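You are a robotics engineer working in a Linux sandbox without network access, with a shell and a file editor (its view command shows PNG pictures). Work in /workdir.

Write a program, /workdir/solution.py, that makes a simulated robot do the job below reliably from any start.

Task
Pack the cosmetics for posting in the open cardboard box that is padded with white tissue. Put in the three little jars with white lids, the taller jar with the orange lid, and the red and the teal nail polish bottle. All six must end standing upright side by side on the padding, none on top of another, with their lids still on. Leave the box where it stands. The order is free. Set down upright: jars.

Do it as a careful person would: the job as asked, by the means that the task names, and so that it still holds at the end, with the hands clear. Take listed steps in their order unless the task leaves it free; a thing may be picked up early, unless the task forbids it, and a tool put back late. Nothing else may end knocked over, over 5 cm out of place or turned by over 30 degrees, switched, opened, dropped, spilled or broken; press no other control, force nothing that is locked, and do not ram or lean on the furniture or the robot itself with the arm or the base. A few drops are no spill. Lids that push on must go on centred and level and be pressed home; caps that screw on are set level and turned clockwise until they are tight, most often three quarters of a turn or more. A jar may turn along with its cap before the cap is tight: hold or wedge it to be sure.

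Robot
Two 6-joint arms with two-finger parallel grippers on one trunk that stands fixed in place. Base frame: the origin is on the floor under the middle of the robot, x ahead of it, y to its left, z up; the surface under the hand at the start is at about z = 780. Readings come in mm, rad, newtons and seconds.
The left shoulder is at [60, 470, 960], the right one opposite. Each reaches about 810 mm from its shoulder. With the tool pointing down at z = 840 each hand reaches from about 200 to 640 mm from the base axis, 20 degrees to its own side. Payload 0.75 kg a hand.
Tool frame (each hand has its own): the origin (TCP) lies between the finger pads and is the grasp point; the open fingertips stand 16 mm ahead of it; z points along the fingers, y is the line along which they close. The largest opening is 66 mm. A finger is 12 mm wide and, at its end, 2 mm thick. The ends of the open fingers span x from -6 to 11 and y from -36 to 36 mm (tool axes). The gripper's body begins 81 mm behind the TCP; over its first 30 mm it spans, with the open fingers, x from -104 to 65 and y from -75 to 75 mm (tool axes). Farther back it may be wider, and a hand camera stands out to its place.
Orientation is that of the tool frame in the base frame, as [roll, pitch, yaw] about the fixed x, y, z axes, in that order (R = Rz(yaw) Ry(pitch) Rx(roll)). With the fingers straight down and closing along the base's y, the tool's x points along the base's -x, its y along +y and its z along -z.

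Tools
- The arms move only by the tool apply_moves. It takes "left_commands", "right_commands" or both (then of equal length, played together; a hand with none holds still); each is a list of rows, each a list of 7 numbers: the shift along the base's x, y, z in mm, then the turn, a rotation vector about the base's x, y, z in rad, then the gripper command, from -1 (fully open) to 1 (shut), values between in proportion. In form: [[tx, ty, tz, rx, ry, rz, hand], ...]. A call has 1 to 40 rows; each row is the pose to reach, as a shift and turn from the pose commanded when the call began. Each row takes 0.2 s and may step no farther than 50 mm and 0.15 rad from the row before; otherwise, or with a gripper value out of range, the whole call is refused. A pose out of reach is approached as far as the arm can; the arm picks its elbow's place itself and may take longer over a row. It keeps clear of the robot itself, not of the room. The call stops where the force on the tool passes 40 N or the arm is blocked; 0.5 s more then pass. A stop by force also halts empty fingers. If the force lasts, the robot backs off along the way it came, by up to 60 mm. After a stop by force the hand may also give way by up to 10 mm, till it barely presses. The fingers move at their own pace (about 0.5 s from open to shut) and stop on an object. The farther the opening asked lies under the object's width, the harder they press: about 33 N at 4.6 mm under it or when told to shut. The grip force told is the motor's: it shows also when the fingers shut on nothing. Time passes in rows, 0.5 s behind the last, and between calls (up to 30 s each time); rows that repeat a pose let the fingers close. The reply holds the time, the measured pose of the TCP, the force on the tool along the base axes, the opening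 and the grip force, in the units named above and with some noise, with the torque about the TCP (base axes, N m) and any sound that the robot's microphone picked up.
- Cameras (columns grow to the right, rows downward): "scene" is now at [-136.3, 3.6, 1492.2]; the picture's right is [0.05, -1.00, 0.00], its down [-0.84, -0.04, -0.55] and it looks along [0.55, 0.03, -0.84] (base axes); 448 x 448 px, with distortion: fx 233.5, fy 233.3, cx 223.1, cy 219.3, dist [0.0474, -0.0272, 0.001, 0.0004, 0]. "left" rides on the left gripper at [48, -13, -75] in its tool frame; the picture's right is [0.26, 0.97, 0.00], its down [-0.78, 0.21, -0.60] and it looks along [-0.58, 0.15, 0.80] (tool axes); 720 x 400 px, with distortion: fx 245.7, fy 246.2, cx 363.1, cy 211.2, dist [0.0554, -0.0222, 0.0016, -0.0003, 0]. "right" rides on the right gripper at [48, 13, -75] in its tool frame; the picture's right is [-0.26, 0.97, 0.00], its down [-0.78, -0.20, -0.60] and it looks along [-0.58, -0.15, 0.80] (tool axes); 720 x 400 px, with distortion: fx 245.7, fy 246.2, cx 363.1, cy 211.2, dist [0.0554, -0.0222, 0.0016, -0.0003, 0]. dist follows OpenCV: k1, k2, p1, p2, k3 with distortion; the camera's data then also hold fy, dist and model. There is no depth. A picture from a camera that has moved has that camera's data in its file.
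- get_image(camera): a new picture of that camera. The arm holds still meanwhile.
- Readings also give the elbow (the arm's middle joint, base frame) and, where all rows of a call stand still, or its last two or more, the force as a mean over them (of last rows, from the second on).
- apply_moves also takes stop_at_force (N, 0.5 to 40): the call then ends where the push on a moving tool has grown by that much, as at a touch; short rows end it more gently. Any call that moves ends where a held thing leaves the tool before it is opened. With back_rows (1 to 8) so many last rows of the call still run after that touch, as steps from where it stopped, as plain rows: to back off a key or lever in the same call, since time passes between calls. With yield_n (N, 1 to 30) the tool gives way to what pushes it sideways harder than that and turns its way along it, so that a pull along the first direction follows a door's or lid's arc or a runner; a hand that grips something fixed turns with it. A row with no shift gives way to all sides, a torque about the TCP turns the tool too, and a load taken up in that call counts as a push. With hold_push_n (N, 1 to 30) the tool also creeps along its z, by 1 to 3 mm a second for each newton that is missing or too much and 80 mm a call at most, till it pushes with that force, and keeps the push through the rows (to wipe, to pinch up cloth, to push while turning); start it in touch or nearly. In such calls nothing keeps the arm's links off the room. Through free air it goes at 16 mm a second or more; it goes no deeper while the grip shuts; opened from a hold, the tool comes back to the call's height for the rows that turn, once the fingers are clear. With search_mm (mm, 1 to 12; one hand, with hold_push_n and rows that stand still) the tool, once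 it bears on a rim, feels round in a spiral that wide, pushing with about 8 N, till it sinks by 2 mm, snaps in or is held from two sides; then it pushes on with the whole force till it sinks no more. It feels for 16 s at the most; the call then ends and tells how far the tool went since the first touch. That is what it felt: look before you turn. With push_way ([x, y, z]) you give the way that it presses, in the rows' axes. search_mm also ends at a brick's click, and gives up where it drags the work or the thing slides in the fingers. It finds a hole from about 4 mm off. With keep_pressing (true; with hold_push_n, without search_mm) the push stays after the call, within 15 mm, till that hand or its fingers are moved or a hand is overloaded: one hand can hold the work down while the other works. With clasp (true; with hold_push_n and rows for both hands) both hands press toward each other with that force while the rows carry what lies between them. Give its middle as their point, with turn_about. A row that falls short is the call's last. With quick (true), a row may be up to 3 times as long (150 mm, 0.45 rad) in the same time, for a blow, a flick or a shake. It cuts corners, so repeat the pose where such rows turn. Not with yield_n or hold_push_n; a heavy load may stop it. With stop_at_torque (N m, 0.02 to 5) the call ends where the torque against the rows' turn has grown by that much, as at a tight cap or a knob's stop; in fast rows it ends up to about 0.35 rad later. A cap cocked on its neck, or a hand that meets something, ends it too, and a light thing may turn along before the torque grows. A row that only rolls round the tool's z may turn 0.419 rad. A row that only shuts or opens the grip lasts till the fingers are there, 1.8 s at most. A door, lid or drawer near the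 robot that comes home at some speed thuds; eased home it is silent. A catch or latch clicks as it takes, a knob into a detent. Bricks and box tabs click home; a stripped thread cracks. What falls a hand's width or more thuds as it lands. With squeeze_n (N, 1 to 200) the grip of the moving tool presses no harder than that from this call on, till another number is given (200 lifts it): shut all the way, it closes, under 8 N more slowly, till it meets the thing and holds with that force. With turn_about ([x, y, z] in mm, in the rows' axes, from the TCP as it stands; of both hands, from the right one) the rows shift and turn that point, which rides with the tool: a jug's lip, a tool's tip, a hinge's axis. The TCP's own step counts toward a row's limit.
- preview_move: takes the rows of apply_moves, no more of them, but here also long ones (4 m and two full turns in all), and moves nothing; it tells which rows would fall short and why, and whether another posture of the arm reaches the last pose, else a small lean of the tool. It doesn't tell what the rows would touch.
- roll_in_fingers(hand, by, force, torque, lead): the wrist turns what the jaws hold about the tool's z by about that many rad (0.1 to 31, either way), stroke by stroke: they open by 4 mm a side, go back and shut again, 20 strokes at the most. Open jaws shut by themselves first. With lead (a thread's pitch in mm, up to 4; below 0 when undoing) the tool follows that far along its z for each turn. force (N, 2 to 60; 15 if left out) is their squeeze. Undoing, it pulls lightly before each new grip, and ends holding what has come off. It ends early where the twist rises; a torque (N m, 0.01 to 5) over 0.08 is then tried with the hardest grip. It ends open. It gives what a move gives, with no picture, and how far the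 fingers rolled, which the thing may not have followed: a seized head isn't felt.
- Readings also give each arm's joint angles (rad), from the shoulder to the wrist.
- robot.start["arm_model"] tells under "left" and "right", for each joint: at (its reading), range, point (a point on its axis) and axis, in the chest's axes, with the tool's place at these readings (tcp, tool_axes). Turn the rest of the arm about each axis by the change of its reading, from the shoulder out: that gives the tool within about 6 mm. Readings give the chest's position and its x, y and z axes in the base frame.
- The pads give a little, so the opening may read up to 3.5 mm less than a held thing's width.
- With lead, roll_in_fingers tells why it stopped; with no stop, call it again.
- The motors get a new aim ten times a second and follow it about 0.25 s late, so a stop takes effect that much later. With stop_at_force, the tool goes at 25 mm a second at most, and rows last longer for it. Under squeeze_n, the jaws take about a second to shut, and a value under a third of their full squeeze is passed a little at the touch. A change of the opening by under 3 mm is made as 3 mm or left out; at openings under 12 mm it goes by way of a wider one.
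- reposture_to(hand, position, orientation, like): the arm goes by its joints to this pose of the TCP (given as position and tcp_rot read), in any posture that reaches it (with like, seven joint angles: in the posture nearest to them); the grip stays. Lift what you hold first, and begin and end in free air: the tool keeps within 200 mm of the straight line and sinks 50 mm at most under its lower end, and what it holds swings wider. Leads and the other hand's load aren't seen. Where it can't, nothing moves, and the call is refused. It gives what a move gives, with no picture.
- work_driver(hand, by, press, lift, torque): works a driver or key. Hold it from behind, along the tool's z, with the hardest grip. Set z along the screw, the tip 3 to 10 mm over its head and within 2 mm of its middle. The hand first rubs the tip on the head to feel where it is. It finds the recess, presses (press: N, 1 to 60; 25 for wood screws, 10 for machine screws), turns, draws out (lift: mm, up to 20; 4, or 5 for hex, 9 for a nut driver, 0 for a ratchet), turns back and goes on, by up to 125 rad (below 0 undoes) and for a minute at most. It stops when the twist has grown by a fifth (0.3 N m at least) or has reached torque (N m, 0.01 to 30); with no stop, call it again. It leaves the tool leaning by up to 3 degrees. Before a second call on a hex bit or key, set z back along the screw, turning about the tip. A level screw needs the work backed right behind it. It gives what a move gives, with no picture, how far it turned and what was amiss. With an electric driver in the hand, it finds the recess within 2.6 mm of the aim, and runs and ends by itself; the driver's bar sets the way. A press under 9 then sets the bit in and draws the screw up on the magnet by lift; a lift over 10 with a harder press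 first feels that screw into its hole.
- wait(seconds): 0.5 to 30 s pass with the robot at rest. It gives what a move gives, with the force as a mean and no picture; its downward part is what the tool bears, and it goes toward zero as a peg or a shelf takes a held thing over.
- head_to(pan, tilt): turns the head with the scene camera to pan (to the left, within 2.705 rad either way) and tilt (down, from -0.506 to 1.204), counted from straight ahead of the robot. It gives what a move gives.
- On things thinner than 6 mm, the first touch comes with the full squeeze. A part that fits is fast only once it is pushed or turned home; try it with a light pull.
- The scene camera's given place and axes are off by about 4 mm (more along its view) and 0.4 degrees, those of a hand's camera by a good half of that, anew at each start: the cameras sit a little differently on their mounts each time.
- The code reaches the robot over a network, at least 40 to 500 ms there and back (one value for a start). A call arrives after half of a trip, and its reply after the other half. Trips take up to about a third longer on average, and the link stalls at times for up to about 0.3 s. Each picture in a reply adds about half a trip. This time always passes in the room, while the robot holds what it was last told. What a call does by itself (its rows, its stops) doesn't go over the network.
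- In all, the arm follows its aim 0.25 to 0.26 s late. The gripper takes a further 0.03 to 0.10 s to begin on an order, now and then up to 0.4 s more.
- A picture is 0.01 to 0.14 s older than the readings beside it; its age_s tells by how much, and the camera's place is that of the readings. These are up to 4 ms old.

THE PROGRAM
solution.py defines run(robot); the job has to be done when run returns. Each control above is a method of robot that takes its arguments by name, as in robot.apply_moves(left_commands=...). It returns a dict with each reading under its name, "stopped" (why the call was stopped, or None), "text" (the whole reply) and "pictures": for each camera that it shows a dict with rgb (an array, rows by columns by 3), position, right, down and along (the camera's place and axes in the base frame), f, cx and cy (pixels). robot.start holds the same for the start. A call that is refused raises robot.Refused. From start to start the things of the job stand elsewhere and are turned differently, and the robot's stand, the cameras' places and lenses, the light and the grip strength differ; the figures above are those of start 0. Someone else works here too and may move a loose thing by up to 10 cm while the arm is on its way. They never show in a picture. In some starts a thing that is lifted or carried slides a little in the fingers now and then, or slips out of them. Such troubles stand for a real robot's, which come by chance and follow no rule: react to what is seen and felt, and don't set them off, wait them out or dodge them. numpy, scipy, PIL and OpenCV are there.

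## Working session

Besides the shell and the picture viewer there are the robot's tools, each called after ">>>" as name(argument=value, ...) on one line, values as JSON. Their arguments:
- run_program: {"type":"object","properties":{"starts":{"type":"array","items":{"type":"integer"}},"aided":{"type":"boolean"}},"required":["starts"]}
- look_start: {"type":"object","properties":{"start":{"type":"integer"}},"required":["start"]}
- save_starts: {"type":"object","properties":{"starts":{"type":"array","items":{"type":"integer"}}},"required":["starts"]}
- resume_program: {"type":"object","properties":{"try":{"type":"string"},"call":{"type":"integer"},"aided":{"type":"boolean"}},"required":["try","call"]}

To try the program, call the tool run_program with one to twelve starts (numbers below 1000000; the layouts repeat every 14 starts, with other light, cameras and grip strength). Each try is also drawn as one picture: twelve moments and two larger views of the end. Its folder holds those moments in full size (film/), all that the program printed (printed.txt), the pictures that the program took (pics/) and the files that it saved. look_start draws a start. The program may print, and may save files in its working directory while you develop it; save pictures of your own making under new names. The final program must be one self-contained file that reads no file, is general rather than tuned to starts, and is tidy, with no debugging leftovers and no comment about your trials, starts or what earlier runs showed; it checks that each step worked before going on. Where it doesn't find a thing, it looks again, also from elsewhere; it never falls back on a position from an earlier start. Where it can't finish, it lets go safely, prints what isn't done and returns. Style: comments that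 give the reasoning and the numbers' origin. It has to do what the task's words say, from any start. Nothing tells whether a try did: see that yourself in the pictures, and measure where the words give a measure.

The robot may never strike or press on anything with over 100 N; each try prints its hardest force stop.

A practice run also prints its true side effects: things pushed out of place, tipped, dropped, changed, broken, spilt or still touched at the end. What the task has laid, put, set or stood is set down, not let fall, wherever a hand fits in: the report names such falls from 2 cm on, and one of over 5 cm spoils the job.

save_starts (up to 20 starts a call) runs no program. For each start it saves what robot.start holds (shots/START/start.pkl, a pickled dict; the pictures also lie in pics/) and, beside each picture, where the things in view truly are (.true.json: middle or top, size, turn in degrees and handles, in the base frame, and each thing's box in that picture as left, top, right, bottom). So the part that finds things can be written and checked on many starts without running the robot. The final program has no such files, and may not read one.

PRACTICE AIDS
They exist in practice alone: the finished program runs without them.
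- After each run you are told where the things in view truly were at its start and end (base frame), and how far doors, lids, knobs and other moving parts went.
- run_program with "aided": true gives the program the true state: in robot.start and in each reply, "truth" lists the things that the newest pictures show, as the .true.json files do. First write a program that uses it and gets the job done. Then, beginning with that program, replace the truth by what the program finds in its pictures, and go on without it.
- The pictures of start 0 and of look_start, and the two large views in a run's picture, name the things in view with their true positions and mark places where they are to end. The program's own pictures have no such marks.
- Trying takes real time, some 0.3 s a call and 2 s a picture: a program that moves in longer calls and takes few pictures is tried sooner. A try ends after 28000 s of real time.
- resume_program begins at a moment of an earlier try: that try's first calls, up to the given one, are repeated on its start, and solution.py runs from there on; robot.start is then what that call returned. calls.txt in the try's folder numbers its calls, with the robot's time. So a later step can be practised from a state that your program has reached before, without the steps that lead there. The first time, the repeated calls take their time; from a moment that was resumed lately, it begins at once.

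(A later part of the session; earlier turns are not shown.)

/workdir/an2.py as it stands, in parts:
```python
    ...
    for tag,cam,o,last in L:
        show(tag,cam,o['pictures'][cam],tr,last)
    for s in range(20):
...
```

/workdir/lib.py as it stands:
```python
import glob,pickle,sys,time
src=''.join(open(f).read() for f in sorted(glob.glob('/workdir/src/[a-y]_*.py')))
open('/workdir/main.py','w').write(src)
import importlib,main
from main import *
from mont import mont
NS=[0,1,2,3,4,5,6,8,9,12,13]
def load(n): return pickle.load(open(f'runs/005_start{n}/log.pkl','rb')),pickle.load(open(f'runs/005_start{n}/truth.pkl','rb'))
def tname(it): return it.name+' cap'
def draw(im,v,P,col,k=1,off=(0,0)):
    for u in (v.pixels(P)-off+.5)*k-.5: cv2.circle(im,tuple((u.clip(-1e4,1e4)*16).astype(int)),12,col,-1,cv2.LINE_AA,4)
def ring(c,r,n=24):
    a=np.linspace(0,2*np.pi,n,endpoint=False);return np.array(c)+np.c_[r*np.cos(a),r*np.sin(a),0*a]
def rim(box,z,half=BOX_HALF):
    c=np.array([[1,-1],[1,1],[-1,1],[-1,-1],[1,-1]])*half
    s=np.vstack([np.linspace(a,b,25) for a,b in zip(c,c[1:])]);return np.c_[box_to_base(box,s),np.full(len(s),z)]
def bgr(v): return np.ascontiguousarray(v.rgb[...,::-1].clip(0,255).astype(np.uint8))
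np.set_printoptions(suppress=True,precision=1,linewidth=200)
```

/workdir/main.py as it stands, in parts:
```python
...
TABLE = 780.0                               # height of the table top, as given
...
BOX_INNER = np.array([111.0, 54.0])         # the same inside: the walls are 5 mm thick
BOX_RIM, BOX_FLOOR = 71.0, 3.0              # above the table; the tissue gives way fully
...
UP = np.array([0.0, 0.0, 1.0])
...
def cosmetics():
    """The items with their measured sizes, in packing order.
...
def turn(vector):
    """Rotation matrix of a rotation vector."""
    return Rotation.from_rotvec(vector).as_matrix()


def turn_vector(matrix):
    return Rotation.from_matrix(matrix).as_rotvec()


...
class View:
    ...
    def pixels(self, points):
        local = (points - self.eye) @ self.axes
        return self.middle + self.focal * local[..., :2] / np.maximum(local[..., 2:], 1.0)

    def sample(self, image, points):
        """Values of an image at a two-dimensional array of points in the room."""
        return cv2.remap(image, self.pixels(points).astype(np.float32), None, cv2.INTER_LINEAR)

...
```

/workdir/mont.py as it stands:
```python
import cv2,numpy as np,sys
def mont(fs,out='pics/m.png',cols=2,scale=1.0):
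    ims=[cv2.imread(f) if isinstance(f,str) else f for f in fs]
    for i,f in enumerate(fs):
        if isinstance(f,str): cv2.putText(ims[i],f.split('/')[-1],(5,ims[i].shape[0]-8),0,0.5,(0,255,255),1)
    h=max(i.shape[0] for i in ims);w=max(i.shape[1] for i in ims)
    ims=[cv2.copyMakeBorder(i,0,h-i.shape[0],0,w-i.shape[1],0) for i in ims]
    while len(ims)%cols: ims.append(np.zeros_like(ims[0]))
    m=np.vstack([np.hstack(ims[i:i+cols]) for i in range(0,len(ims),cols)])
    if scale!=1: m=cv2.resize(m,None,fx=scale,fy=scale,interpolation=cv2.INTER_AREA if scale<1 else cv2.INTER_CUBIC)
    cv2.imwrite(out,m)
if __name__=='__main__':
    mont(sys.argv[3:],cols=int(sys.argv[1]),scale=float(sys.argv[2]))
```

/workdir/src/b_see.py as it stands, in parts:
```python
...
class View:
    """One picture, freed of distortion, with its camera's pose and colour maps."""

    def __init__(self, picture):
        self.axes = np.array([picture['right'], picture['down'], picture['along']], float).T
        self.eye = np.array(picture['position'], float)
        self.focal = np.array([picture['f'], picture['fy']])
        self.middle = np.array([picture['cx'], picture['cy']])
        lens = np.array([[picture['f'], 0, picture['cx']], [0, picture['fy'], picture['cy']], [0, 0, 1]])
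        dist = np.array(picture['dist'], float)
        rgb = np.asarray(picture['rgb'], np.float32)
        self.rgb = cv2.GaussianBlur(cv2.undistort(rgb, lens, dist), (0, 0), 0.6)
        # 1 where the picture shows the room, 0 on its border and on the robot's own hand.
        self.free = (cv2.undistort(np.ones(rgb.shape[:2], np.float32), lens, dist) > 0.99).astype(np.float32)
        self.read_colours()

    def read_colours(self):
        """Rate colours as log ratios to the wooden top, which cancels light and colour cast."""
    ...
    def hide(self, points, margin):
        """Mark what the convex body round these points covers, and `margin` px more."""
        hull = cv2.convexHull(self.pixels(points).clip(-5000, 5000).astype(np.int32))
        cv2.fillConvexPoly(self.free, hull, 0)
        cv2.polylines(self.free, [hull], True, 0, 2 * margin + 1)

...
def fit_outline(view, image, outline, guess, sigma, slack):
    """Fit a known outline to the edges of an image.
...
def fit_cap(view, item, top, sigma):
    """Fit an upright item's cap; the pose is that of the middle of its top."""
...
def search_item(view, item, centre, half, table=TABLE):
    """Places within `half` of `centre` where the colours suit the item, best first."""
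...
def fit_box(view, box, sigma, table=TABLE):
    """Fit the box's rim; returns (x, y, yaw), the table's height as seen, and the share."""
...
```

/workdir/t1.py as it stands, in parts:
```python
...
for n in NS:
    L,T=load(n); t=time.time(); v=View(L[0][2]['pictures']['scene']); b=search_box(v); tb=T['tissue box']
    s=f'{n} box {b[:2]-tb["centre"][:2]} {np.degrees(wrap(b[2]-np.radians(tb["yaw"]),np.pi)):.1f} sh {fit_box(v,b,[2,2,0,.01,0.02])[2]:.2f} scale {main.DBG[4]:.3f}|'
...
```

```bash
cd /workdir && cat > src/c_hand.py <<'E'


# ----------------------------------------------------------------- the hand

OPEN = 66.0                                  # largest opening
TIPS = 16.0                                  # the fingertips stand this far ahead of the TCP
SHOULDER = {'left': np.array([60.0, 470.0, 960.0]), 'right': np.array([60.0, -470.0, 960.0])}
WRIST = 200.0                                # from the wrist's centre to the TCP (arm model)
STRETCH = 588.0                              # shoulder to wrist; the links allow 606


def tool_axes(yaw, lean):
    """Fingers down, leaning by `lean` toward the heading `yaw`, closing across that heading."""
    return turn(UP * yaw) @ turn([0, -lean, 0]) @ np.diag([-1.0, 1.0, -1.0])


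def finger_points(width, side):
    """Corners of a finger's envelope in tool axes, from its taper in the hand camera."""
    back = np.array([0.0, 12, 24, 36, 48, 60, 70])
    outer = width / 2 + np.minimum(2 + 0.42 * back, 27)
    return np.vstack([np.c_[x, side * y, TIPS - back]
                      for x in (-2 - 0.42 * back, 10 + 0.25 * back)
                      for y in (outer, width / 2 + 0 * back)])


def finger_outline(pose):
    """The edges of the open fingers that stand against the table in the hand's picture."""
    points, tangents = [], []
    for side in (1, -1):
        corners = np.array([[19, 51.7, -29], [9.3, 33.3, TIPS], [-0.2, 33, TIPS], [-17.8, 38.7, -29]]) * [1, side, 1]
        for a, b, count in zip(corners, corners[1:], (14, 8, 14)):
            points += [a + (b - a) * s for s in np.linspace(0.15, 0.85, count)]
            tangents += [side * (b - a) / np.linalg.norm(b - a)] * count
    return np.array(points) + pose[:3], np.array(tangents), -np.ones(len(points))


class Arm:
    """One arm, moved and read in true coordinates as far as its calibration goes."""

    # Half the play that friction leaves between a joint's aim and its angle, shoulder to
    # wrist. Three quarters of what the readings show, so that a reversal never overshoots.
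    PLAY = np.array([0.003, 0.013, 0.007, 0.001, 0.004, 0.001])
    JOINTS = [0, 1, 3, 4, 5, 6]              # the third of the seven readings is a dummy

    def __init__(self, robot, side):
        self.robot, self.side = robot, side
        self.model = {key: np.array(robot.start['arm_model'][side][key])[self.JOINTS] for key in ('at', 'point', 'axis')}
        self.model['tcp'] = np.array(robot.start['arm_model'][side]['tcp'])
        self.twist, self.offset = np.eye(3), np.zeros(3)    # true hand against its reading
        self.camera_shift = np.zeros(3)                     # true camera against its given place
        self.way = np.zeros(6)                              # which way each joint went last
        self.opening, self.held = OPEN, None
        self.calibrated = False
        self.read(robot.start)

    def read(self, reply):
        self.read_position = np.array(reply[self.side + '_position'], float)
        self.read_axes = Rotation.from_euler('xyz', reply[self.side + '_tcp_rot']).as_matrix()
        self.angles = np.array(reply[self.side + '_joint angles'])[self.JOINTS]
        self.width = reply[self.side + '_gripper_width']

    @property
    def position(self):
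        return self.read_position + self.offset

    @property
    def axes(self):
        return self.read_axes @ self.twist

    def jacobian(self, angles):
        """Shift and turn of the tool for a turn of each joint."""
        rotation, shift, points, axes = np.eye(3), np.zeros(3), [], []
        for point, axis, angle in zip(self.model['point'], self.model['axis'], angles - self.model['at']):
            points.append(rotation @ point + shift)
            axes.append(rotation @ axis)
            rotation = rotation @ turn(axis * angle)
            shift = points[-1] - rotation @ point
        tcp = rotation @ self.model['tcp'] + shift
        return np.vstack([np.cross(axes, tcp - np.array(points)).T, np.array(axes).T])

    def send(self, rows):
        """Play rows of shift and turn with the present opening; False if the arm was stopped."""
        grip = 1 - 2 * self.opening / OPEN
        reply = self.robot.apply_moves(**{self.side + '_commands': [[*map(float, row), float(grip)] for row in rows]})
        self.read(reply)
        if reply['stopped']:
            self.way = np.zeros(6)
        return not reply['stopped']

    def move(self, position, axes=None):
        """Go straight to a pose; False if the arm was stopped.

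        The rows ask for what the readings still lack, and each joint that reverses is
        sent through its play at once. Without that the tool strays by up to 15 mm.
        """
        axes = self.axes if axes is None else axes
        change = np.r_[position - self.position, turn_vector(axes @ self.axes.T)]
        # Half of what a row may do, which leaves room for the play and carries gently.
        count = int(max(np.linalg.norm(change[:3]) / 24, np.linalg.norm(change[3:]) / 0.09)) + 1
        angles, jacobian = self.angles, self.jacobian(self.angles)
        lead, rows = jacobian @ (self.PLAY * self.way), []
        for k in range(1, min(count, 40) + 1):
            step = np.linalg.lstsq(jacobian, change / count, rcond=1e-5)[0]
            self.way = np.where(abs(step) > 0.0005, np.sign(step), self.way)
            angles = angles + step
            jacobian = self.jacobian(angles)
            extra = jacobian @ (self.PLAY * self.way) - lead
            rows.append(np.r_[change[:3] * k / count + extra[:3],
                              turn_vector(turn(extra[3:]) @ turn(change[3:] * k / count))])
        return self.send(rows) and (count <= 40 or self.move(position, axes))

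    def settle(self, position, axes, tolerance=1.2):
        """Go to a pose and correct till the readings agree; False if they don't."""
        for _ in range(5):
            if not self.move(position, axes):
                return False
            if np.linalg.norm(position - self.position) < tolerance:
                break
        return np.linalg.norm(position - self.position) < 6

    def grip(self, opening):
        self.opening = min(opening, OPEN)
        self.send(np.zeros((3, 6)))         # the fingers take up to a second

    def look(self):
        return self.view(self.robot.get_image(camera=self.side)['pictures'][self.side])

    def view(self, picture):
        """The hand's picture from where the camera truly is, with the hand itself masked."""
        mount = self.read_axes.T @ (picture['position'] - self.read_position) + self.camera_shift
        axes = self.axes @ self.read_axes.T @ np.array([picture['right'], picture['down'], picture['along']]).T
        view = View(picture, self.position + self.axes @ mount, axes)
        for side in (1, -1):
            view.hide(self.position + finger_points(self.width, side) @ self.axes.T, 4)
        view.read_colours()
        return view

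    def find_camera(self, picture):
        """Measure how the camera sits on its mount, by where it shows the open fingers."""
        view = View(picture)
        view.read_colours()
        view.eye, view.axes = self.read_axes.T @ (view.eye - self.read_position), self.read_axes.T @ view.axes
        pose, share = fit_outline(view, view.grey, finger_outline, np.zeros(5), [1.5, 1.5, 2.5, 0, 0], 0.2)
        if share > 0.6:
            self.camera_shift = -pose[:3]
        return share

    def fit_errors(self, sightings):
        """Solve for the hand's twist and offset from caps seen out of several poses.

        A sighting holds the item, the pose as read, and the camera and cap in tool axes.
        The head camera's places count as good to 2 mm among themselves.
        """
        items = list({sighting[0]: None for sighting in sightings})

        def misses(x):
            nudges = dict(zip(items, x[6:].reshape(-1, 2)))
            out = [x[:3] / 0.1, x[3:6] / 30, x[6:] / 2]
            for item, position, axes, eye, top in sightings:
                known = np.r_[item.xy + nudges[item], TABLE + item.height]
                miss = (axes @ turn(x[:3])).T @ (known - position - x[3:6]) - top
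                # The direction is good to a mm; the distance comes from the cap's size,
                # which is good to half a pixel (f = 246).
                distance = np.linalg.norm(top - eye)
                ray = (top - eye) / distance
                out += [miss - ray * (miss @ ray), [miss @ ray / (1 + distance ** 2 / (4 * 246 * item.cap))]]
            return np.concatenate(out)

        scale = np.r_[[0.01] * 3, np.ones(3 + 2 * len(items))]
        x = least_squares(misses, 0 * scale, x_scale=scale, loss='soft_l1', f_scale=1.5).x
        self.twist, self.offset = turn(x[:3]), x[3:6]
E
python - <<'E'
s=open('src/b_see.py').read()
s=s.replace('''    def __init__(self, picture):
        self.axes = np.array([picture['right'], picture['down'], picture['along']], float).T
        self.eye = np.array(picture['position'], float)
''','''    def __init__(self, picture, eye=None, axes=None):
        self.eye = np.array(picture['position'], float) if eye is None else eye
        self.axes = np.array([picture['right'], picture['down'], picture['along']], float).T if axes is None else axes
''').replace('''.astype(np.float32)
        self.read_colours()
''','''.astype(np.float32)
''')
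open('src/b_see.py','w').write(s)
E
cat >> lib.py <<'E'
def sview(p):
    v=View(p);v.read_colours();return v
class Fake:
    def __init__(s,n): s.start=pickle.load(open(f'shots/{n}/start.pkl','rb'))
E
cat > t5.py <<'E'
from lib import *
import an2
ims=[]
for n in NS:
    L,T=load(n);tb=T['tissue box'];b=np.r_[tb['centre'][:2],np.radians(tb['yaw'])];its=cosmetics()
    for it in its: it.xy=np.array(T[tname(it)]['centre'][:2])
    for side,grp in(('left',its[:3]),('right',its[3:])):
        a=Arm(Fake(n),side);E=[e for e in L if e[1]==side];cs=[]
        for e in E[:5]: a.read(e[3]);sh=a.find_camera(e[2]['pictures'][side]);cs.append(np.r_[a.camera_shift,sh*10])
        s=f'{n} {side[0]} cam {np.mean(cs,0)} sd {np.std(cs,0)[:3].max():.1f}';S=[];a.camera_shift=np.mean(cs,0)[:3]
        for k,e in enumerate([E[0],E[1],E[3]]):
            a.read(e[3]);v=a.view(e[2]['pictures'][side])
            for it in grp:
                c=search_item(v,it,it.xy,40 if k==0 else 20)
                if not c: s+=' -';continue
                p,sh=fit_cap(v,it,[*c[0][0],780+it.height],[3,3,8,0,0]);s+=f' {sh:.1f}'
                if sh>.6: S.append((it,a.read_position,a.read_axes,a.axes.T@(v.eye-a.position),a.axes.T@(p[:3]-a.position)))
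            a.fit_errors(S)
        s+=f' tw {np.degrees(turn_vector(a.twist))} off {a.offset}\n    '
        for e in E[2:5]:
            a.read(e[3]);v=a.view(e[2]['pictures'][side]);it=[i for i in grp if i.name in e[0]][0]
            c=search_item(v,it,it.xy,20)
            if c: p,sh=fit_cap(v,it,[*c[0][0],780+it.height],[3,3,8,0,0]);s+=f' {p[:3]-[*it.xy,780+it.height]} {sh:.1f}'
        for e in E[5:]:
            a.read(e[3]);v=a.view(e[2]['pictures'][side]);q,z,sh=fit_box(v,b,[5,5,3,.03,0]);s+=f' B{np.r_[q[:2]-b[:2],z-780,np.degrees(q[2]-b[2])]} {sh:.2f}'
            im=bgr(v);draw(im,v,rim(q,z+BOX_RIM,BOX_INNER-.5),(0,255,0));cv2.putText(im,f'{n} {sh:.2f}',(5,290),0,.7,(0,255,255),2);ims.append(im[:300,90:630])
        print(s)
mont(ims[::3][:12],cols=3)
E
python t5.py
```

```text
0 l cam [-0.2 -0.4 -0.   8.9] sd 0.2 1.0 1.0 - 1.0 1.0 1.0 1.0 1.0 0.4 tw [-1.5 -0.4  5.3] off [-2.3  6.2  0.8]
     [-2.6  3.1  0.6] 1.0 [-1.   1.3  0.9] 1.0 [-2.7  2.9  0.6] 1.0 B[-2.7 -0.8  1.4 -1.8] 1.00 B[-1.8 -0.9  1.3 -1.8] 1.00
0 r cam [ 0.6 -0.3  2.1  8.1] sd 0.3 1.0 1.0 1.0 1.0 0.9 1.0 1.0 1.0 0.9 tw [ 1.2 -2.  -1.8] off [ 3.  -2.2 -3.6]
     [ 1.8 -1.9 -3.4] 1.0 [ 3.1  3.9 -8.5] 1.0 [-2.2 -4.8 -5.7] 1.0 B[ 4.3  1.5  2.6 -0.6] 0.84 B[ 6.2  5.8  3.9 -1.3] 0.97
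1 l cam [ 1.6  1.3 -2.8  7.8] sd 0.2 1.0 1.0 - 1.0 1.0 1.0 1.0 1.0 - tw [0.3 1.3 3.5] off [-2.9  5.   0.9]
     [-3.3  0.5  1.7] 1.0 [-2.2  1.6  1.1] 1.0 [-2.4 -0.6  2.1] 1.0 B[-1.5 -1.9  5.8 -1.6] 1.00 B[-1.6 -0.5  3.9 -1.4] 0.99
1 r cam [ 3.5 -0.3 -0.3  8.2] sd 0.3 0.9 1.0 1.0 1.0 0.8 1.0 0.8 1.0 1.0 tw [0.1 0.1 2.8] off [-0.7  3.7  1.3]
     [ 0.1  1.5 -0.9] 1.0 [ 0.7  0.7 -0. ] 1.0 [0.6 2.6 0.8] 1.0 B[-3.1 -1.5  0.6 -0.1] 0.97 B[ 2.  -1.5 -0.1 -0.2] 1.00
2 l cam [ 1.3 -0.4 -4.   8.8] sd 0.1 1.0 1.0 - 1.0 1.0 1.0 1.0 1.0 0.3 tw [-2.7 -1.   3.3] off [-0.3  7.3 -0.6]
     [-1.4  4.   0.2] 1.0 [-0.3  0.9  0.9] 1.0 [-2.8  4.  -1.2] 1.0 B[ 1.  -4.8  4.7 -1.7] 0.84 B[-4.  -3.1  7.4 -2.2] 0.85
2 r cam [2.  2.  0.4 7.9] sd 0.2 1.0 1.0 1.0 1.0 0.8 1.0 0.6 1.0 1.0 tw [ 0.5 -0.9  3.2] off [-0.6  5.4  0.9]
     [ 1.   0.5 -2.6] 1.0 [ 1.3  1.6 -2.7] 1.0 [-0.5 -0.3 -2.1] 1.0 B[ 3.5 -0.2 -1.8 -0.4] 0.99
3 l cam [1.1 0.6 0.7 8.7] sd 0.2 1.0 1.0 1.0 1.0 1.0 1.0 1.0 1.0 - tw [-0.3 -0.2 -1.8] off [-2.4 -1.6  2.2]
     [-1.7 -0.6  1.1] 1.0 [-0.7 -0.1  0. ] 1.0 [-1.9 -0.7  1. ] 1.0 B[-1.2  0.   0.7  0.5] 0.96 B[-1.4  0.9  1.   0.2] 0.96
3 r cam [ 0.2 -0.9  1.   7.3] sd 0.3 1.0 1.0 0.9 1.0 0.8 1.0 0.4 1.0 1.0 tw [-0.7 -1.3  4.3] off [ 1.8  8.1 -1.6]
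     [ 0.9  2.4 -0.2] 1.0 [0.4 0.9 2.8] 1.0 [ 5.3  0.2 -1.7] 1.0 B[ 2.3  2.7 -0.6 -1.3] 0.99 B[ 0.3  0.6 -1.1 -1.1] 0.95
4 l cam [ 0.7 -0.8 -2.9  8.9] sd 0.2 1.0 1.0 1.0 1.0 1.0 1.0 1.0 1.0 - tw [ 0.2 -0.4 -2.9] off [-0.7 -6.1  1.3]
     [-0.4 -2.3 -0.3] 1.0 [-0.  -0.8 -1.3] 1.0 [-0.7 -2.4  0.5] 1.0 B[ 3.9 -2.7 -2.1  0.5] 0.80 B[ 3.5 -1.3 -0.2  0.3] 1.00
4 r cam [ 1.4 -1.1 -1.3  6.4] sd 0.2 1.0 1.0 1.0 1.0 0.8 1.0 0.9 1.0 1.0 tw [-0.7 -1.2  1.9] off [ 0.9 -0.   2.3]
     [ 1.2 -1.8 -1.3] 0.9 [ 1.7  2.8 -5.1] 1.0 [ 1.7 -5.7 -3.5] 1.0 B[ 2.3  2.8  1.8 -0.6] 0.98 B[ 2.4  4.3  1.1 -0.9] 0.98
5 l cam [1.8 0.8 2.6 7.7] sd 0.3 1.0 1.0 1.0 1.0 1.0 1.0 1.0 1.0 - tw [ 0.2 -1.6 -0.3] off [ 1.4 -9.6 -1.1]
     [ 2.1 -2.1 -1.8] 1.0 [ 2.1 -1.9 -2.1] 1.0 [ 0.7 -1.4 -0.7] 1.0 B[ 5.9 -4.  -1.5  2. ] 1.00 B[ 5.8 -1.  -0.6  1.9] 1.00
5 r cam [-1.8  1.6  1.5  8.3] sd 0.2 1.0 1.0 0.9 1.0 0.9 1.0 1.0 0.9 1.0 tw [ 1.9 -1.6 -2. ] off [ 2.2 -7.9 -2.5]
     [ 1.6 -2.9 -5.3] 1.0 [  2.7   3.7 -11.7] 1.0 [-5.4 -3.6 -4.9] 1.0 B[1.1 2.7 0.8 0.8] 0.67 B[0.8 5.4 6.3 0.8] 0.83
6 l cam [ 2.7 -0.2 -0.5  6.8] sd 1.2 1.0 1.0 - 1.0 1.0 1.0 1.0 1.0 - tw [0.5 1.4 1.3] off [-7.   4.3  8.9]
     [-4.   1.8  1.6] 1.0 [-2.2  1.4  0.4] 1.0 [-3.9  1.6  2.2] 1.0 B[ 4.4  1.6  6.1 -1.3] 0.75 B[ 4.9 -3.3  0.4 -3.1] 0.99
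6 r cam [ 3.   2.4 -1.4  8.4] sd 0.2 0.2 0.9 0.9 1.0 0.8 1.0 0.0 1.0 0.8 tw [-2.3  0.5  2.8] off [-1.2  8.5  2.2]
     [-0.8  3.7 -0.7] 1.0 [-2.3 -0.5  4.4] 1.0 [10.5  1.2 -4. ] 0.4 B[ 3.6 -2.7  0.2 -1.7] 0.97 B[ 1.6 -2.7 -1.  -1.9] 0.94
8 l cam [-0.5 -2.9 -3.5  8.1] sd 0.2 1.0 1.0 - 1.0 1.0 1.0 1.0 1.0 0.2 tw [-0.5  1.1 -0.4] off [-4.7  7.1  2.3]
     [-4.5  0.5  1.8] 1.0 [-2.6  2.   0.8] 1.0 [-3.6 -0.6  2. ] 1.0 B[-7.8 -4.1  2.4 -1.8] 0.95 B[-7.2 -4.2  2.6 -1.2] 0.94
8 r cam [-1.7 -0.8  5.2  8.1] sd 0.5 - 0.8 1.0 1.0 0.9 1.0 0.5 0.9 0.4 tw [-0.4  1.7 -5. ] off [-3.  -5.2  3.6]
     [-2.1  0.   0.7] 1.0 [-1.9 -1.1  1.9] 0.9 [-4.   5.   5.2] 1.0 B[-5.4  2.6  4.8  1.1] 1.00 B[-4.   1.9  3.8  0.8] 1.00
9 l cam [ 1.4  1.1 -6.4  8.9] sd 0.2 1.0 1.0 - 1.0 1.0 1.0 1.0 1.0 - tw [-0.2 -0.9  3.8] off [ 0.2 -4.6  0.1]
     [ 0.3 -1.1 -0.6] 1.0 [ 0.7 -0.8 -1.1] 1.0 [-0.2 -0.9 -0.2] 1.0 B[ 1.2  0.9 -2.5  0.4] 0.97 B[ 2.   2.8 -1.2  0.9] 0.98
9 r cam [-2.5  1.   1.2  8. ] sd 0.2 - 1.0 0.9 0.9 1.0 1.0 1.0 0.8 0.3 tw [ 1.6 -1.5 -3.8] off [ -0.9 -14.1  -1.3]
     [ 0.3 -5.7 -5.7] 0.9 [  0.6   3.2 -13.4] 1.0 [-9.3 -6.2 -3.5] 1.0 B[-6.1 -3.6  5.8  3.2] 0.96 B[-6.7  4.9  7.   2.6] 1.00
12 l cam [ 2.2 -0.1 -3.3  8.3] sd 2.3 1.0 1.0 1.0 1.0 1.0 1.0 1.0 1.0 - tw [-0.5 -1.7 -0.1] off [ 2.5 -4.4 -1.5]
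     [ 2.   0.2 -2.6] 1.0 [ 2.2 -1.4 -2.1] 1.0 [ 0.7  0.5 -1.9] 1.0 B[ 3.5  2.7 -2.   1.3] 0.97 B[ 2.6  4.3 -0.8  1. ] 1.00
12 r cam [4.2 1.3 0.4 7.2] sd 2.8 1.0 0.7 0.9 1.0 0.9 1.0 1.0 1.0 1.0 tw [ 1.4 -3.5  0.1] off [ 4.5  3.9 -1.8]
     [ 4.3 -2.6 -6.7] 1.0 [  5.3   4.6 -11.9] 0.9 [ 0.  -9.8 -8.3] 1.0 B[ 5.5  6.2 -1.2 -1.5] 0.95 B[ 4.3  7.7 -2.9 -0.8] 0.91
13 l cam [-0.2  0.1 -2.4  8.1] sd 0.2 1.0 1.0 0.1 1.0 1.0 1.0 1.0 1.0 0.2 tw [-1.1 -0.5 -0.1] off [ 0.4  4.1 -0.6]
     [-0.9  1.8 -0.2] 1.0 [-0.3  0.6  0.4] 1.0 [-1.4  1.5 -0.4] 1.0 B[-1.2 -1.3  1.8 -0.7] 1.00 B[-0.2 -1.2  1.8 -0.7] 1.00
13 r cam [ 0.2  0.3 -3.2  8.3] sd 0.3 0.3 1.0 1.0 1.0 1.0 1.0 0.6 1.0 1.0 tw [0.2 0.5 1. ] off [ 0.5  1.  -0.2]
     [-0.3  1.1 -0.4] 1.0 [ 1.1  1.1 -0.7] 1.0 [-0.5  3.4  0.6] 1.0 B[ 4.  -0.1  1.5  0.3] 0.98 B[ 3.1 -1.6  1.9  0.2] 0.98
```

View /workdir/pics/m.png

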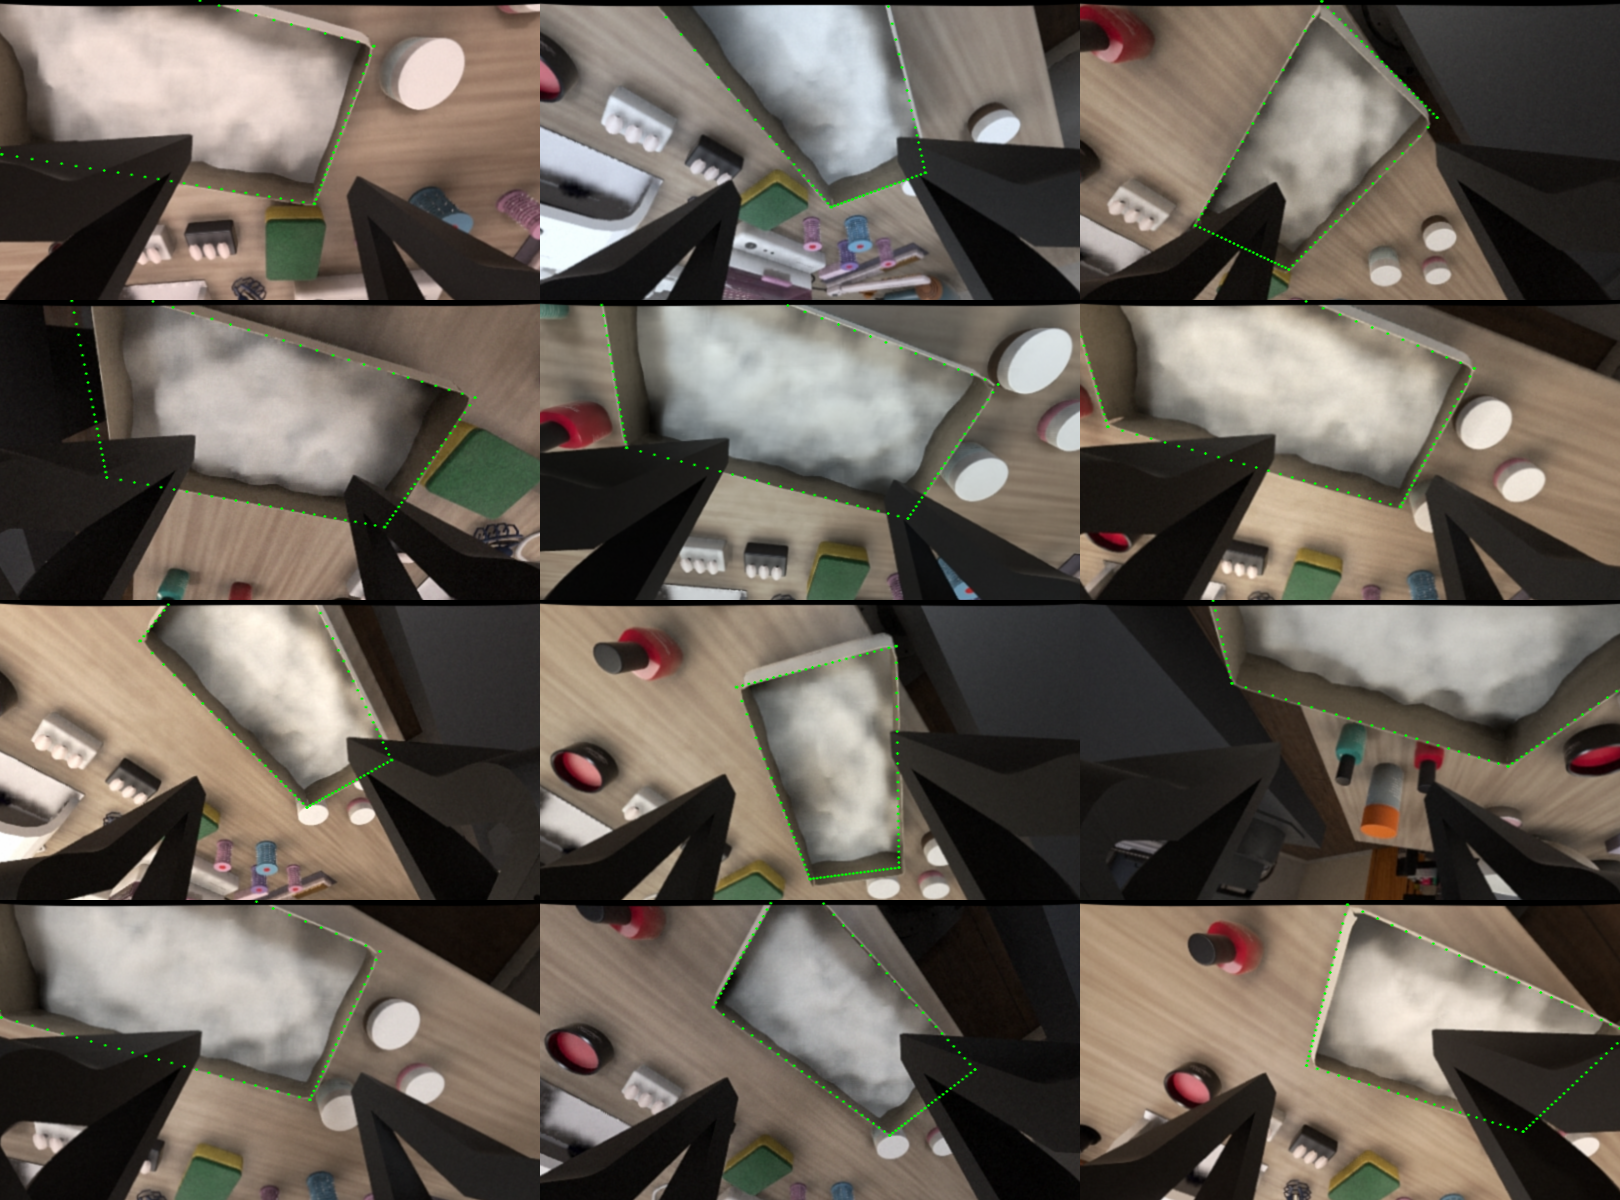

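```bash
cd /workdir && cat > t6.py <<'E'
from lib import *
D={}
for n in NS:
    L,T=load(n);its=cosmetics()
    for it in its: it.xy=np.array(T[tname(it)]['centre'][:2])
    for side,grp in(('left',its[:3]),('right',its[3:])):
        a=Arm(Fake(n),side);E=[e for e in L if e[1]==side];cs=[]
        for e in E[:5]: a.read(e[3]);sh=a.find_camera(e[2]['pictures'][side]);cs.append(a.camera_shift)
        S=[];X=[];a.camera_shift=np.median(cs,0)
        for k,e in enumerate(E):
            a.read(e[3]);v=a.view(e[2]['pictures'][side])
            for it in (grp if k<2 else its):
                top=np.r_[it.xy,780+it.height]
                u=v.pixels(ring(top,it.cap))
                if k>1 and (v.sample(v.free,ring(top,it.cap)[None]).mean()<.9 or (top-v.eye)@v.axes[:,2]<.55*np.linalg.norm(top-v.eye)): continue
                c=search_item(v,it,it.xy,40 if k==0 else 25)
                if not c: continue
                p,sh=fit_cap(v,it,[*c[0][0],780+it.height],[3,3,10,0,0])
                if sh>.8 and v.sample(v.free,ring(p[:3],it.cap)[None]).mean()>.9:
                    S.append((it,a.read_position,a.read_axes,a.axes.T@(v.eye-a.position),a.axes.T@(p[:3]-a.position)))
                    X.append((k,it.name,top,it.cap,*S[-1][1:],a.jacobian(a.angles)))
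            a.fit_errors(S)
        D[n,side]=X
pickle.dump(D,open('pics/sight.pkl','wb'))
E
python t6.py; cat > t7.py <<'E'
from lib import *
D=pickle.load(open('pics/sight.pkl','rb'))
def model(m,x,p,R,J):
    if m=='A': return p+x[3:6]*100,R@turn(x[:3])
    if m=='B': d=J@x[:6];return p+d[:3],turn(d[3:])@R
    if m=='C': return p+R@x[3:6]*100,R@turn(x[:3])
    if m=='D': d=J@x[6:12];return p+R@x[3:6]*100+d[:3],turn(d[3:])@R@turn(x[:3])
    if m=='E': return p+x[3:6]*100,turn(x[:3])@R
    if m=='F': d=J@x[6:12];return p+d[:3],turn(d[3:])@R@turn(x[:3])
def miss(m,x,X):
    o=[]
    for k,nm,top,cap,p,R,eye,s,J in X:
        P,Q=model(m,x,p,R,J);e=Q.T@(top-P)-s;d=np.linalg.norm(s-eye);r=(s-eye)/d
        o.append(np.r_[e-r*(e@r),e@r/(1+d*d/4/246/cap)])
    return np.array(o)
for key,X in D.items():
    s=f'{key[0]:2d} {key[1][0]} n{len(X)}'
    for m in 'ABCEFD':
        r=least_squares(lambda x:np.r_[miss(m,x,X).ravel(),x/.1],np.zeros(12),loss='soft_l1');e=miss(m,r.x,X)
        s+=f' {m} {np.sqrt((e[:,:3]**2).sum(1).mean()):.1f}/{np.sqrt((e[:,3]**2).mean()):.1f}'
        if m=='B': b=np.degrees(r.x[:6])
    print(s,'B',b,'D',np.degrees(r.x[:3]),r.x[3:6]*100,np.degrees(r.x[6:]))
E
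python t7.py
```

```text
 0 l n11 A 1.4/0.2 B 0.6/0.3 C 2.3/0.3 E 0.9/0.2 F 0.6/0.3 D 0.5/0.2 B [-0.   0.8 -1.3 -1.1  2.2 -3.4] D [-0.4  0.1  1.7] [-0.8 -0.8  1.7] [-0.2  0.3 -0.9 -0.9  1.9 -1.7]
 0 r n8 A 2.3/1.2 B 0.7/1.0 C 2.6/1.2 E 1.4/1.1 F 0.6/1.0 D 0.4/0.9 B [ 0.9  0.5 -0.5 -2.5  0.2 -0.8] D [ 0.2  0.4 -0.3] [-0.8  2.2 -0.9] [ 0.7  0.3 -0.  -2.5 -0.2 -0.4]
 1 l n16 A 1.7/0.6 B 0.8/0.6 C 2.6/0.8 E 1.9/0.9 F 0.7/0.5 D 0.7/0.5 B [-1.   0.6 -0.7  1.3  1.6 -3.7] D [0.9 0.2 1.8] [-0.9  0.2  2.7] [-0.9  0.2 -0.7  0.9  2.2 -1.5]
 1 r n13 A 0.9/0.4 B 0.8/0.4 C 1.5/0.6 E 0.9/0.4 F 0.4/0.4 D 0.3/0.3 B [-0.2 -0.1 -0.   0.7 -0.2  2.4] D [ 0.1 -0.3  1.3] [-1.3 -0.1 -1.8] [-0.1  0.2 -0.   0.8 -0.2  1.3]
 2 l n15 A 3.3/1.5 B 0.5/0.5 C 4.9/1.3 E 1.3/0.5 F 0.5/0.5 D 0.4/0.4 B [ 0.4  1.5 -2.1 -2.4  2.9 -0.3] D [0.3 0.2 0.3] [-0.2  0.3  3. ] [ 0.5  1.  -2.  -2.6  3.   0.2]
 2 r n13 A 1.0/0.3 B 0.8/0.4 C 2.0/0.4 E 2.4/0.2 F 0.5/0.3 D 0.4/0.4 B [ 0.5 -0.2 -0.  -0.3 -0.6  3.3] D [ 0.6 -0.1  1.6] [-1.   0.7  0.2] [ 0.5 -0.2 -0.1 -0.1 -0.5  1.7]
 3 l n15 A 0.7/0.2 B 0.6/0.3 C 0.7/0.3 E 0.6/0.3 F 0.4/0.3 D 0.2/0.3 B [ 0.   0.1 -0.3  0.2  0.3  1.9] D [ 0.4  0.  -1. ] [-1.6  0.8  1.5] [ 0.2 -0.2 -0.2  0.1  0.6  1. ]
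 3 r n9 A 1.7/0.6 B 0.9/0.6 C 4.3/1.0 E 2.2/0.8 F 0.7/0.6 D 0.4/0.3 B [ 0.7 -0.5  1.  -0.3 -2.7  3.3] D [0.3 0.1 1.6] [-2.1  0.3 -4.6] [ 0.8 -0.2  1.4 -0.1 -3.2  1.7]
 4 l n13 A 1.0/0.3 B 0.8/0.3 C 2.0/0.3 E 1.0/0.3 F 0.7/0.3 D 0.4/0.3 B [ 0.3 -0.3  0.2  0.5 -0.8  2.2] D [ 0.8  0.1 -1.3] [-2.1  1.5  0.9] [ 0.7 -0.5  0.2  0.2 -0.4  1.3]
 4 r n12 A 2.1/0.9 B 1.9/0.7 C 2.1/0.6 E 2.2/0.7 F 1.0/0.8 D 0.4/0.5 B [ 0.8  0.4 -1.3 -1.1  0.8  2.9] D [-0.2  0.4  1.4] [ 0.2  3.1 -7.6] [ 0.6  0.1  0.6 -1.5 -1.   1.3]
 5 l n12 A 1.4/0.7 B 1.0/0.5 C 3.4/0.7 E 2.2/0.6 F 0.7/0.5 D 0.6/0.5 B [ 1.4 -0.6  0.9 -0.9 -2.5 -0.4] D [ 0.2 -0.4  0.2] [-1.4  0.5  0.5] [ 1.4 -0.6  0.8 -0.7 -2.1 -0.3]
 5 r n9 A 2.7/1.3 B 1.0/0.9 C 5.4/1.5 E 1.8/0.8 F 0.7/0.9 D 0.6/0.9 B [ 0.1  0.9 -1.1 -2.1  1.9 -0.3] D [-0.1  0.1 -0.1] [-1.5  1.1  0.5] [ 0.   0.6 -0.7 -2.1  1.8 -0.1]
 6 l n14 A 2.4/1.5 B 1.1/1.2 C 5.9/1.0 E 1.9/1.2 F 0.7/1.0 D 0.4/0.8 B [-0.8 -0.1 -1.3  1.8  2.9 -0.7] D [ 0.1 -0.3  0.8] [ 2.  -2.6 -0.8] [-1.  -0.3 -1.1  1.8  2.9 -0.3]
 6 r n10 A 2.9/0.8 B 1.2/1.0 C 4.7/1.5 E 2.9/0.9 F 0.7/1.0 D 0.5/0.9 B [-0.5 -0.8  0.7  2.6 -1.6  0.1] D [-0.6 -0.4  0.3] [-1.1 -2.  -2.8] [-0.2 -0.3  0.7  2.4 -1.5  0.3]
 8 l n13 A 2.7/0.7 B 0.7/0.4 C 4.2/0.7 E 1.9/0.5 F 0.5/0.4 D 0.4/0.3 B [-1.3  0.5 -1.1  1.5  2.8  0.8] D [-0.2 -0.2 -0.5] [-0.9 -0.4  2.2] [-1.4  0.1 -0.8  1.8  2.7  0.4]
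 8 r n10 A 3.6/1.0 B 1.0/0.8 C 4.4/1.1 E 4.0/1.0 F 0.7/0.8 D 0.7/0.8 B [-1.6  0.9 -1.3  1.8  2.4 -5.8] D [-0.1 -0.3 -3. ] [-0.6  0.3  0.5] [-1.5  0.9 -1.3  1.7  2.7 -2.8]
 9 l n13 A 0.8/0.5 B 0.7/0.3 C 1.7/0.4 E 1.2/0.5 F 0.5/0.4 D 0.3/0.3 B [ 0.6 -0.1  0.1 -0.6 -0.8 -4. ] D [ 0.6 -0.   1.9] [-1.8  1.1  1. ] [ 0.8 -0.2  0.1 -0.7 -0.5 -1.8]
 9 r n5 A 1.6/1.0 B 0.9/0.6 C 1.6/1.0 E 1.6/1.0 F 0.7/0.7 D 0.3/0.8 B [-0.3  2.9 -3.7 -2.1  4.9  0. ] D [ 1.3 -0.6 -0.2] [-4.9  2.6 -0.4] [-0.3  1.9 -2.2 -1.3  4.3 -0.1]
12 l n15 A 1.8/0.5 B 0.8/0.4 C 2.3/0.5 E 1.8/0.3 F 0.6/0.4 D 0.4/0.4 B [ 0.8  0.   0.2 -1.4 -1.4  0.1] D [-0.2 -0.1 -0. ] [-1.8 -0.2  0. ] [ 0.9 -0.2  0.6 -1.2 -1.6  0.2]
12 r n8 A 3.4/1.7 B 0.8/1.2 C 4.0/1.6 E 2.9/1.5 F 0.7/1.1 D 0.5/1.1 B [ 2.3 -0.9  0.4 -3.7 -1.6  1.9] D [0.4 0.2 0.8] [-0.3  1.9 -4.2] [ 2.  -0.2  0.5 -3.6 -1.8  0.9]
13 l n10 A 0.9/0.2 B 0.3/0.2 C 1.9/0.1 E 0.7/0.1 F 0.3/0.2 D 0.2/0.1 B [-0.1  0.9 -1.  -1.   1.3  1.5] D [-0.2  0.2 -0.8] [-0.7 -0.4  1.9] [-0.1  0.1 -0.5 -1.   1.   0.7]
13 r n9 A 1.0/0.4 B 0.8/0.4 C 0.8/0.5 E 0.7/0.5 F 0.5/0.4 D 0.3/0.4 B [-0.4  0.4 -0.3  0.7  0.3  0.5] D [-0.4  0.6  0.4] [-2.4  0.2 -0.7] [-0.3  0.2  0.2  0.4  0.   0.4]
```

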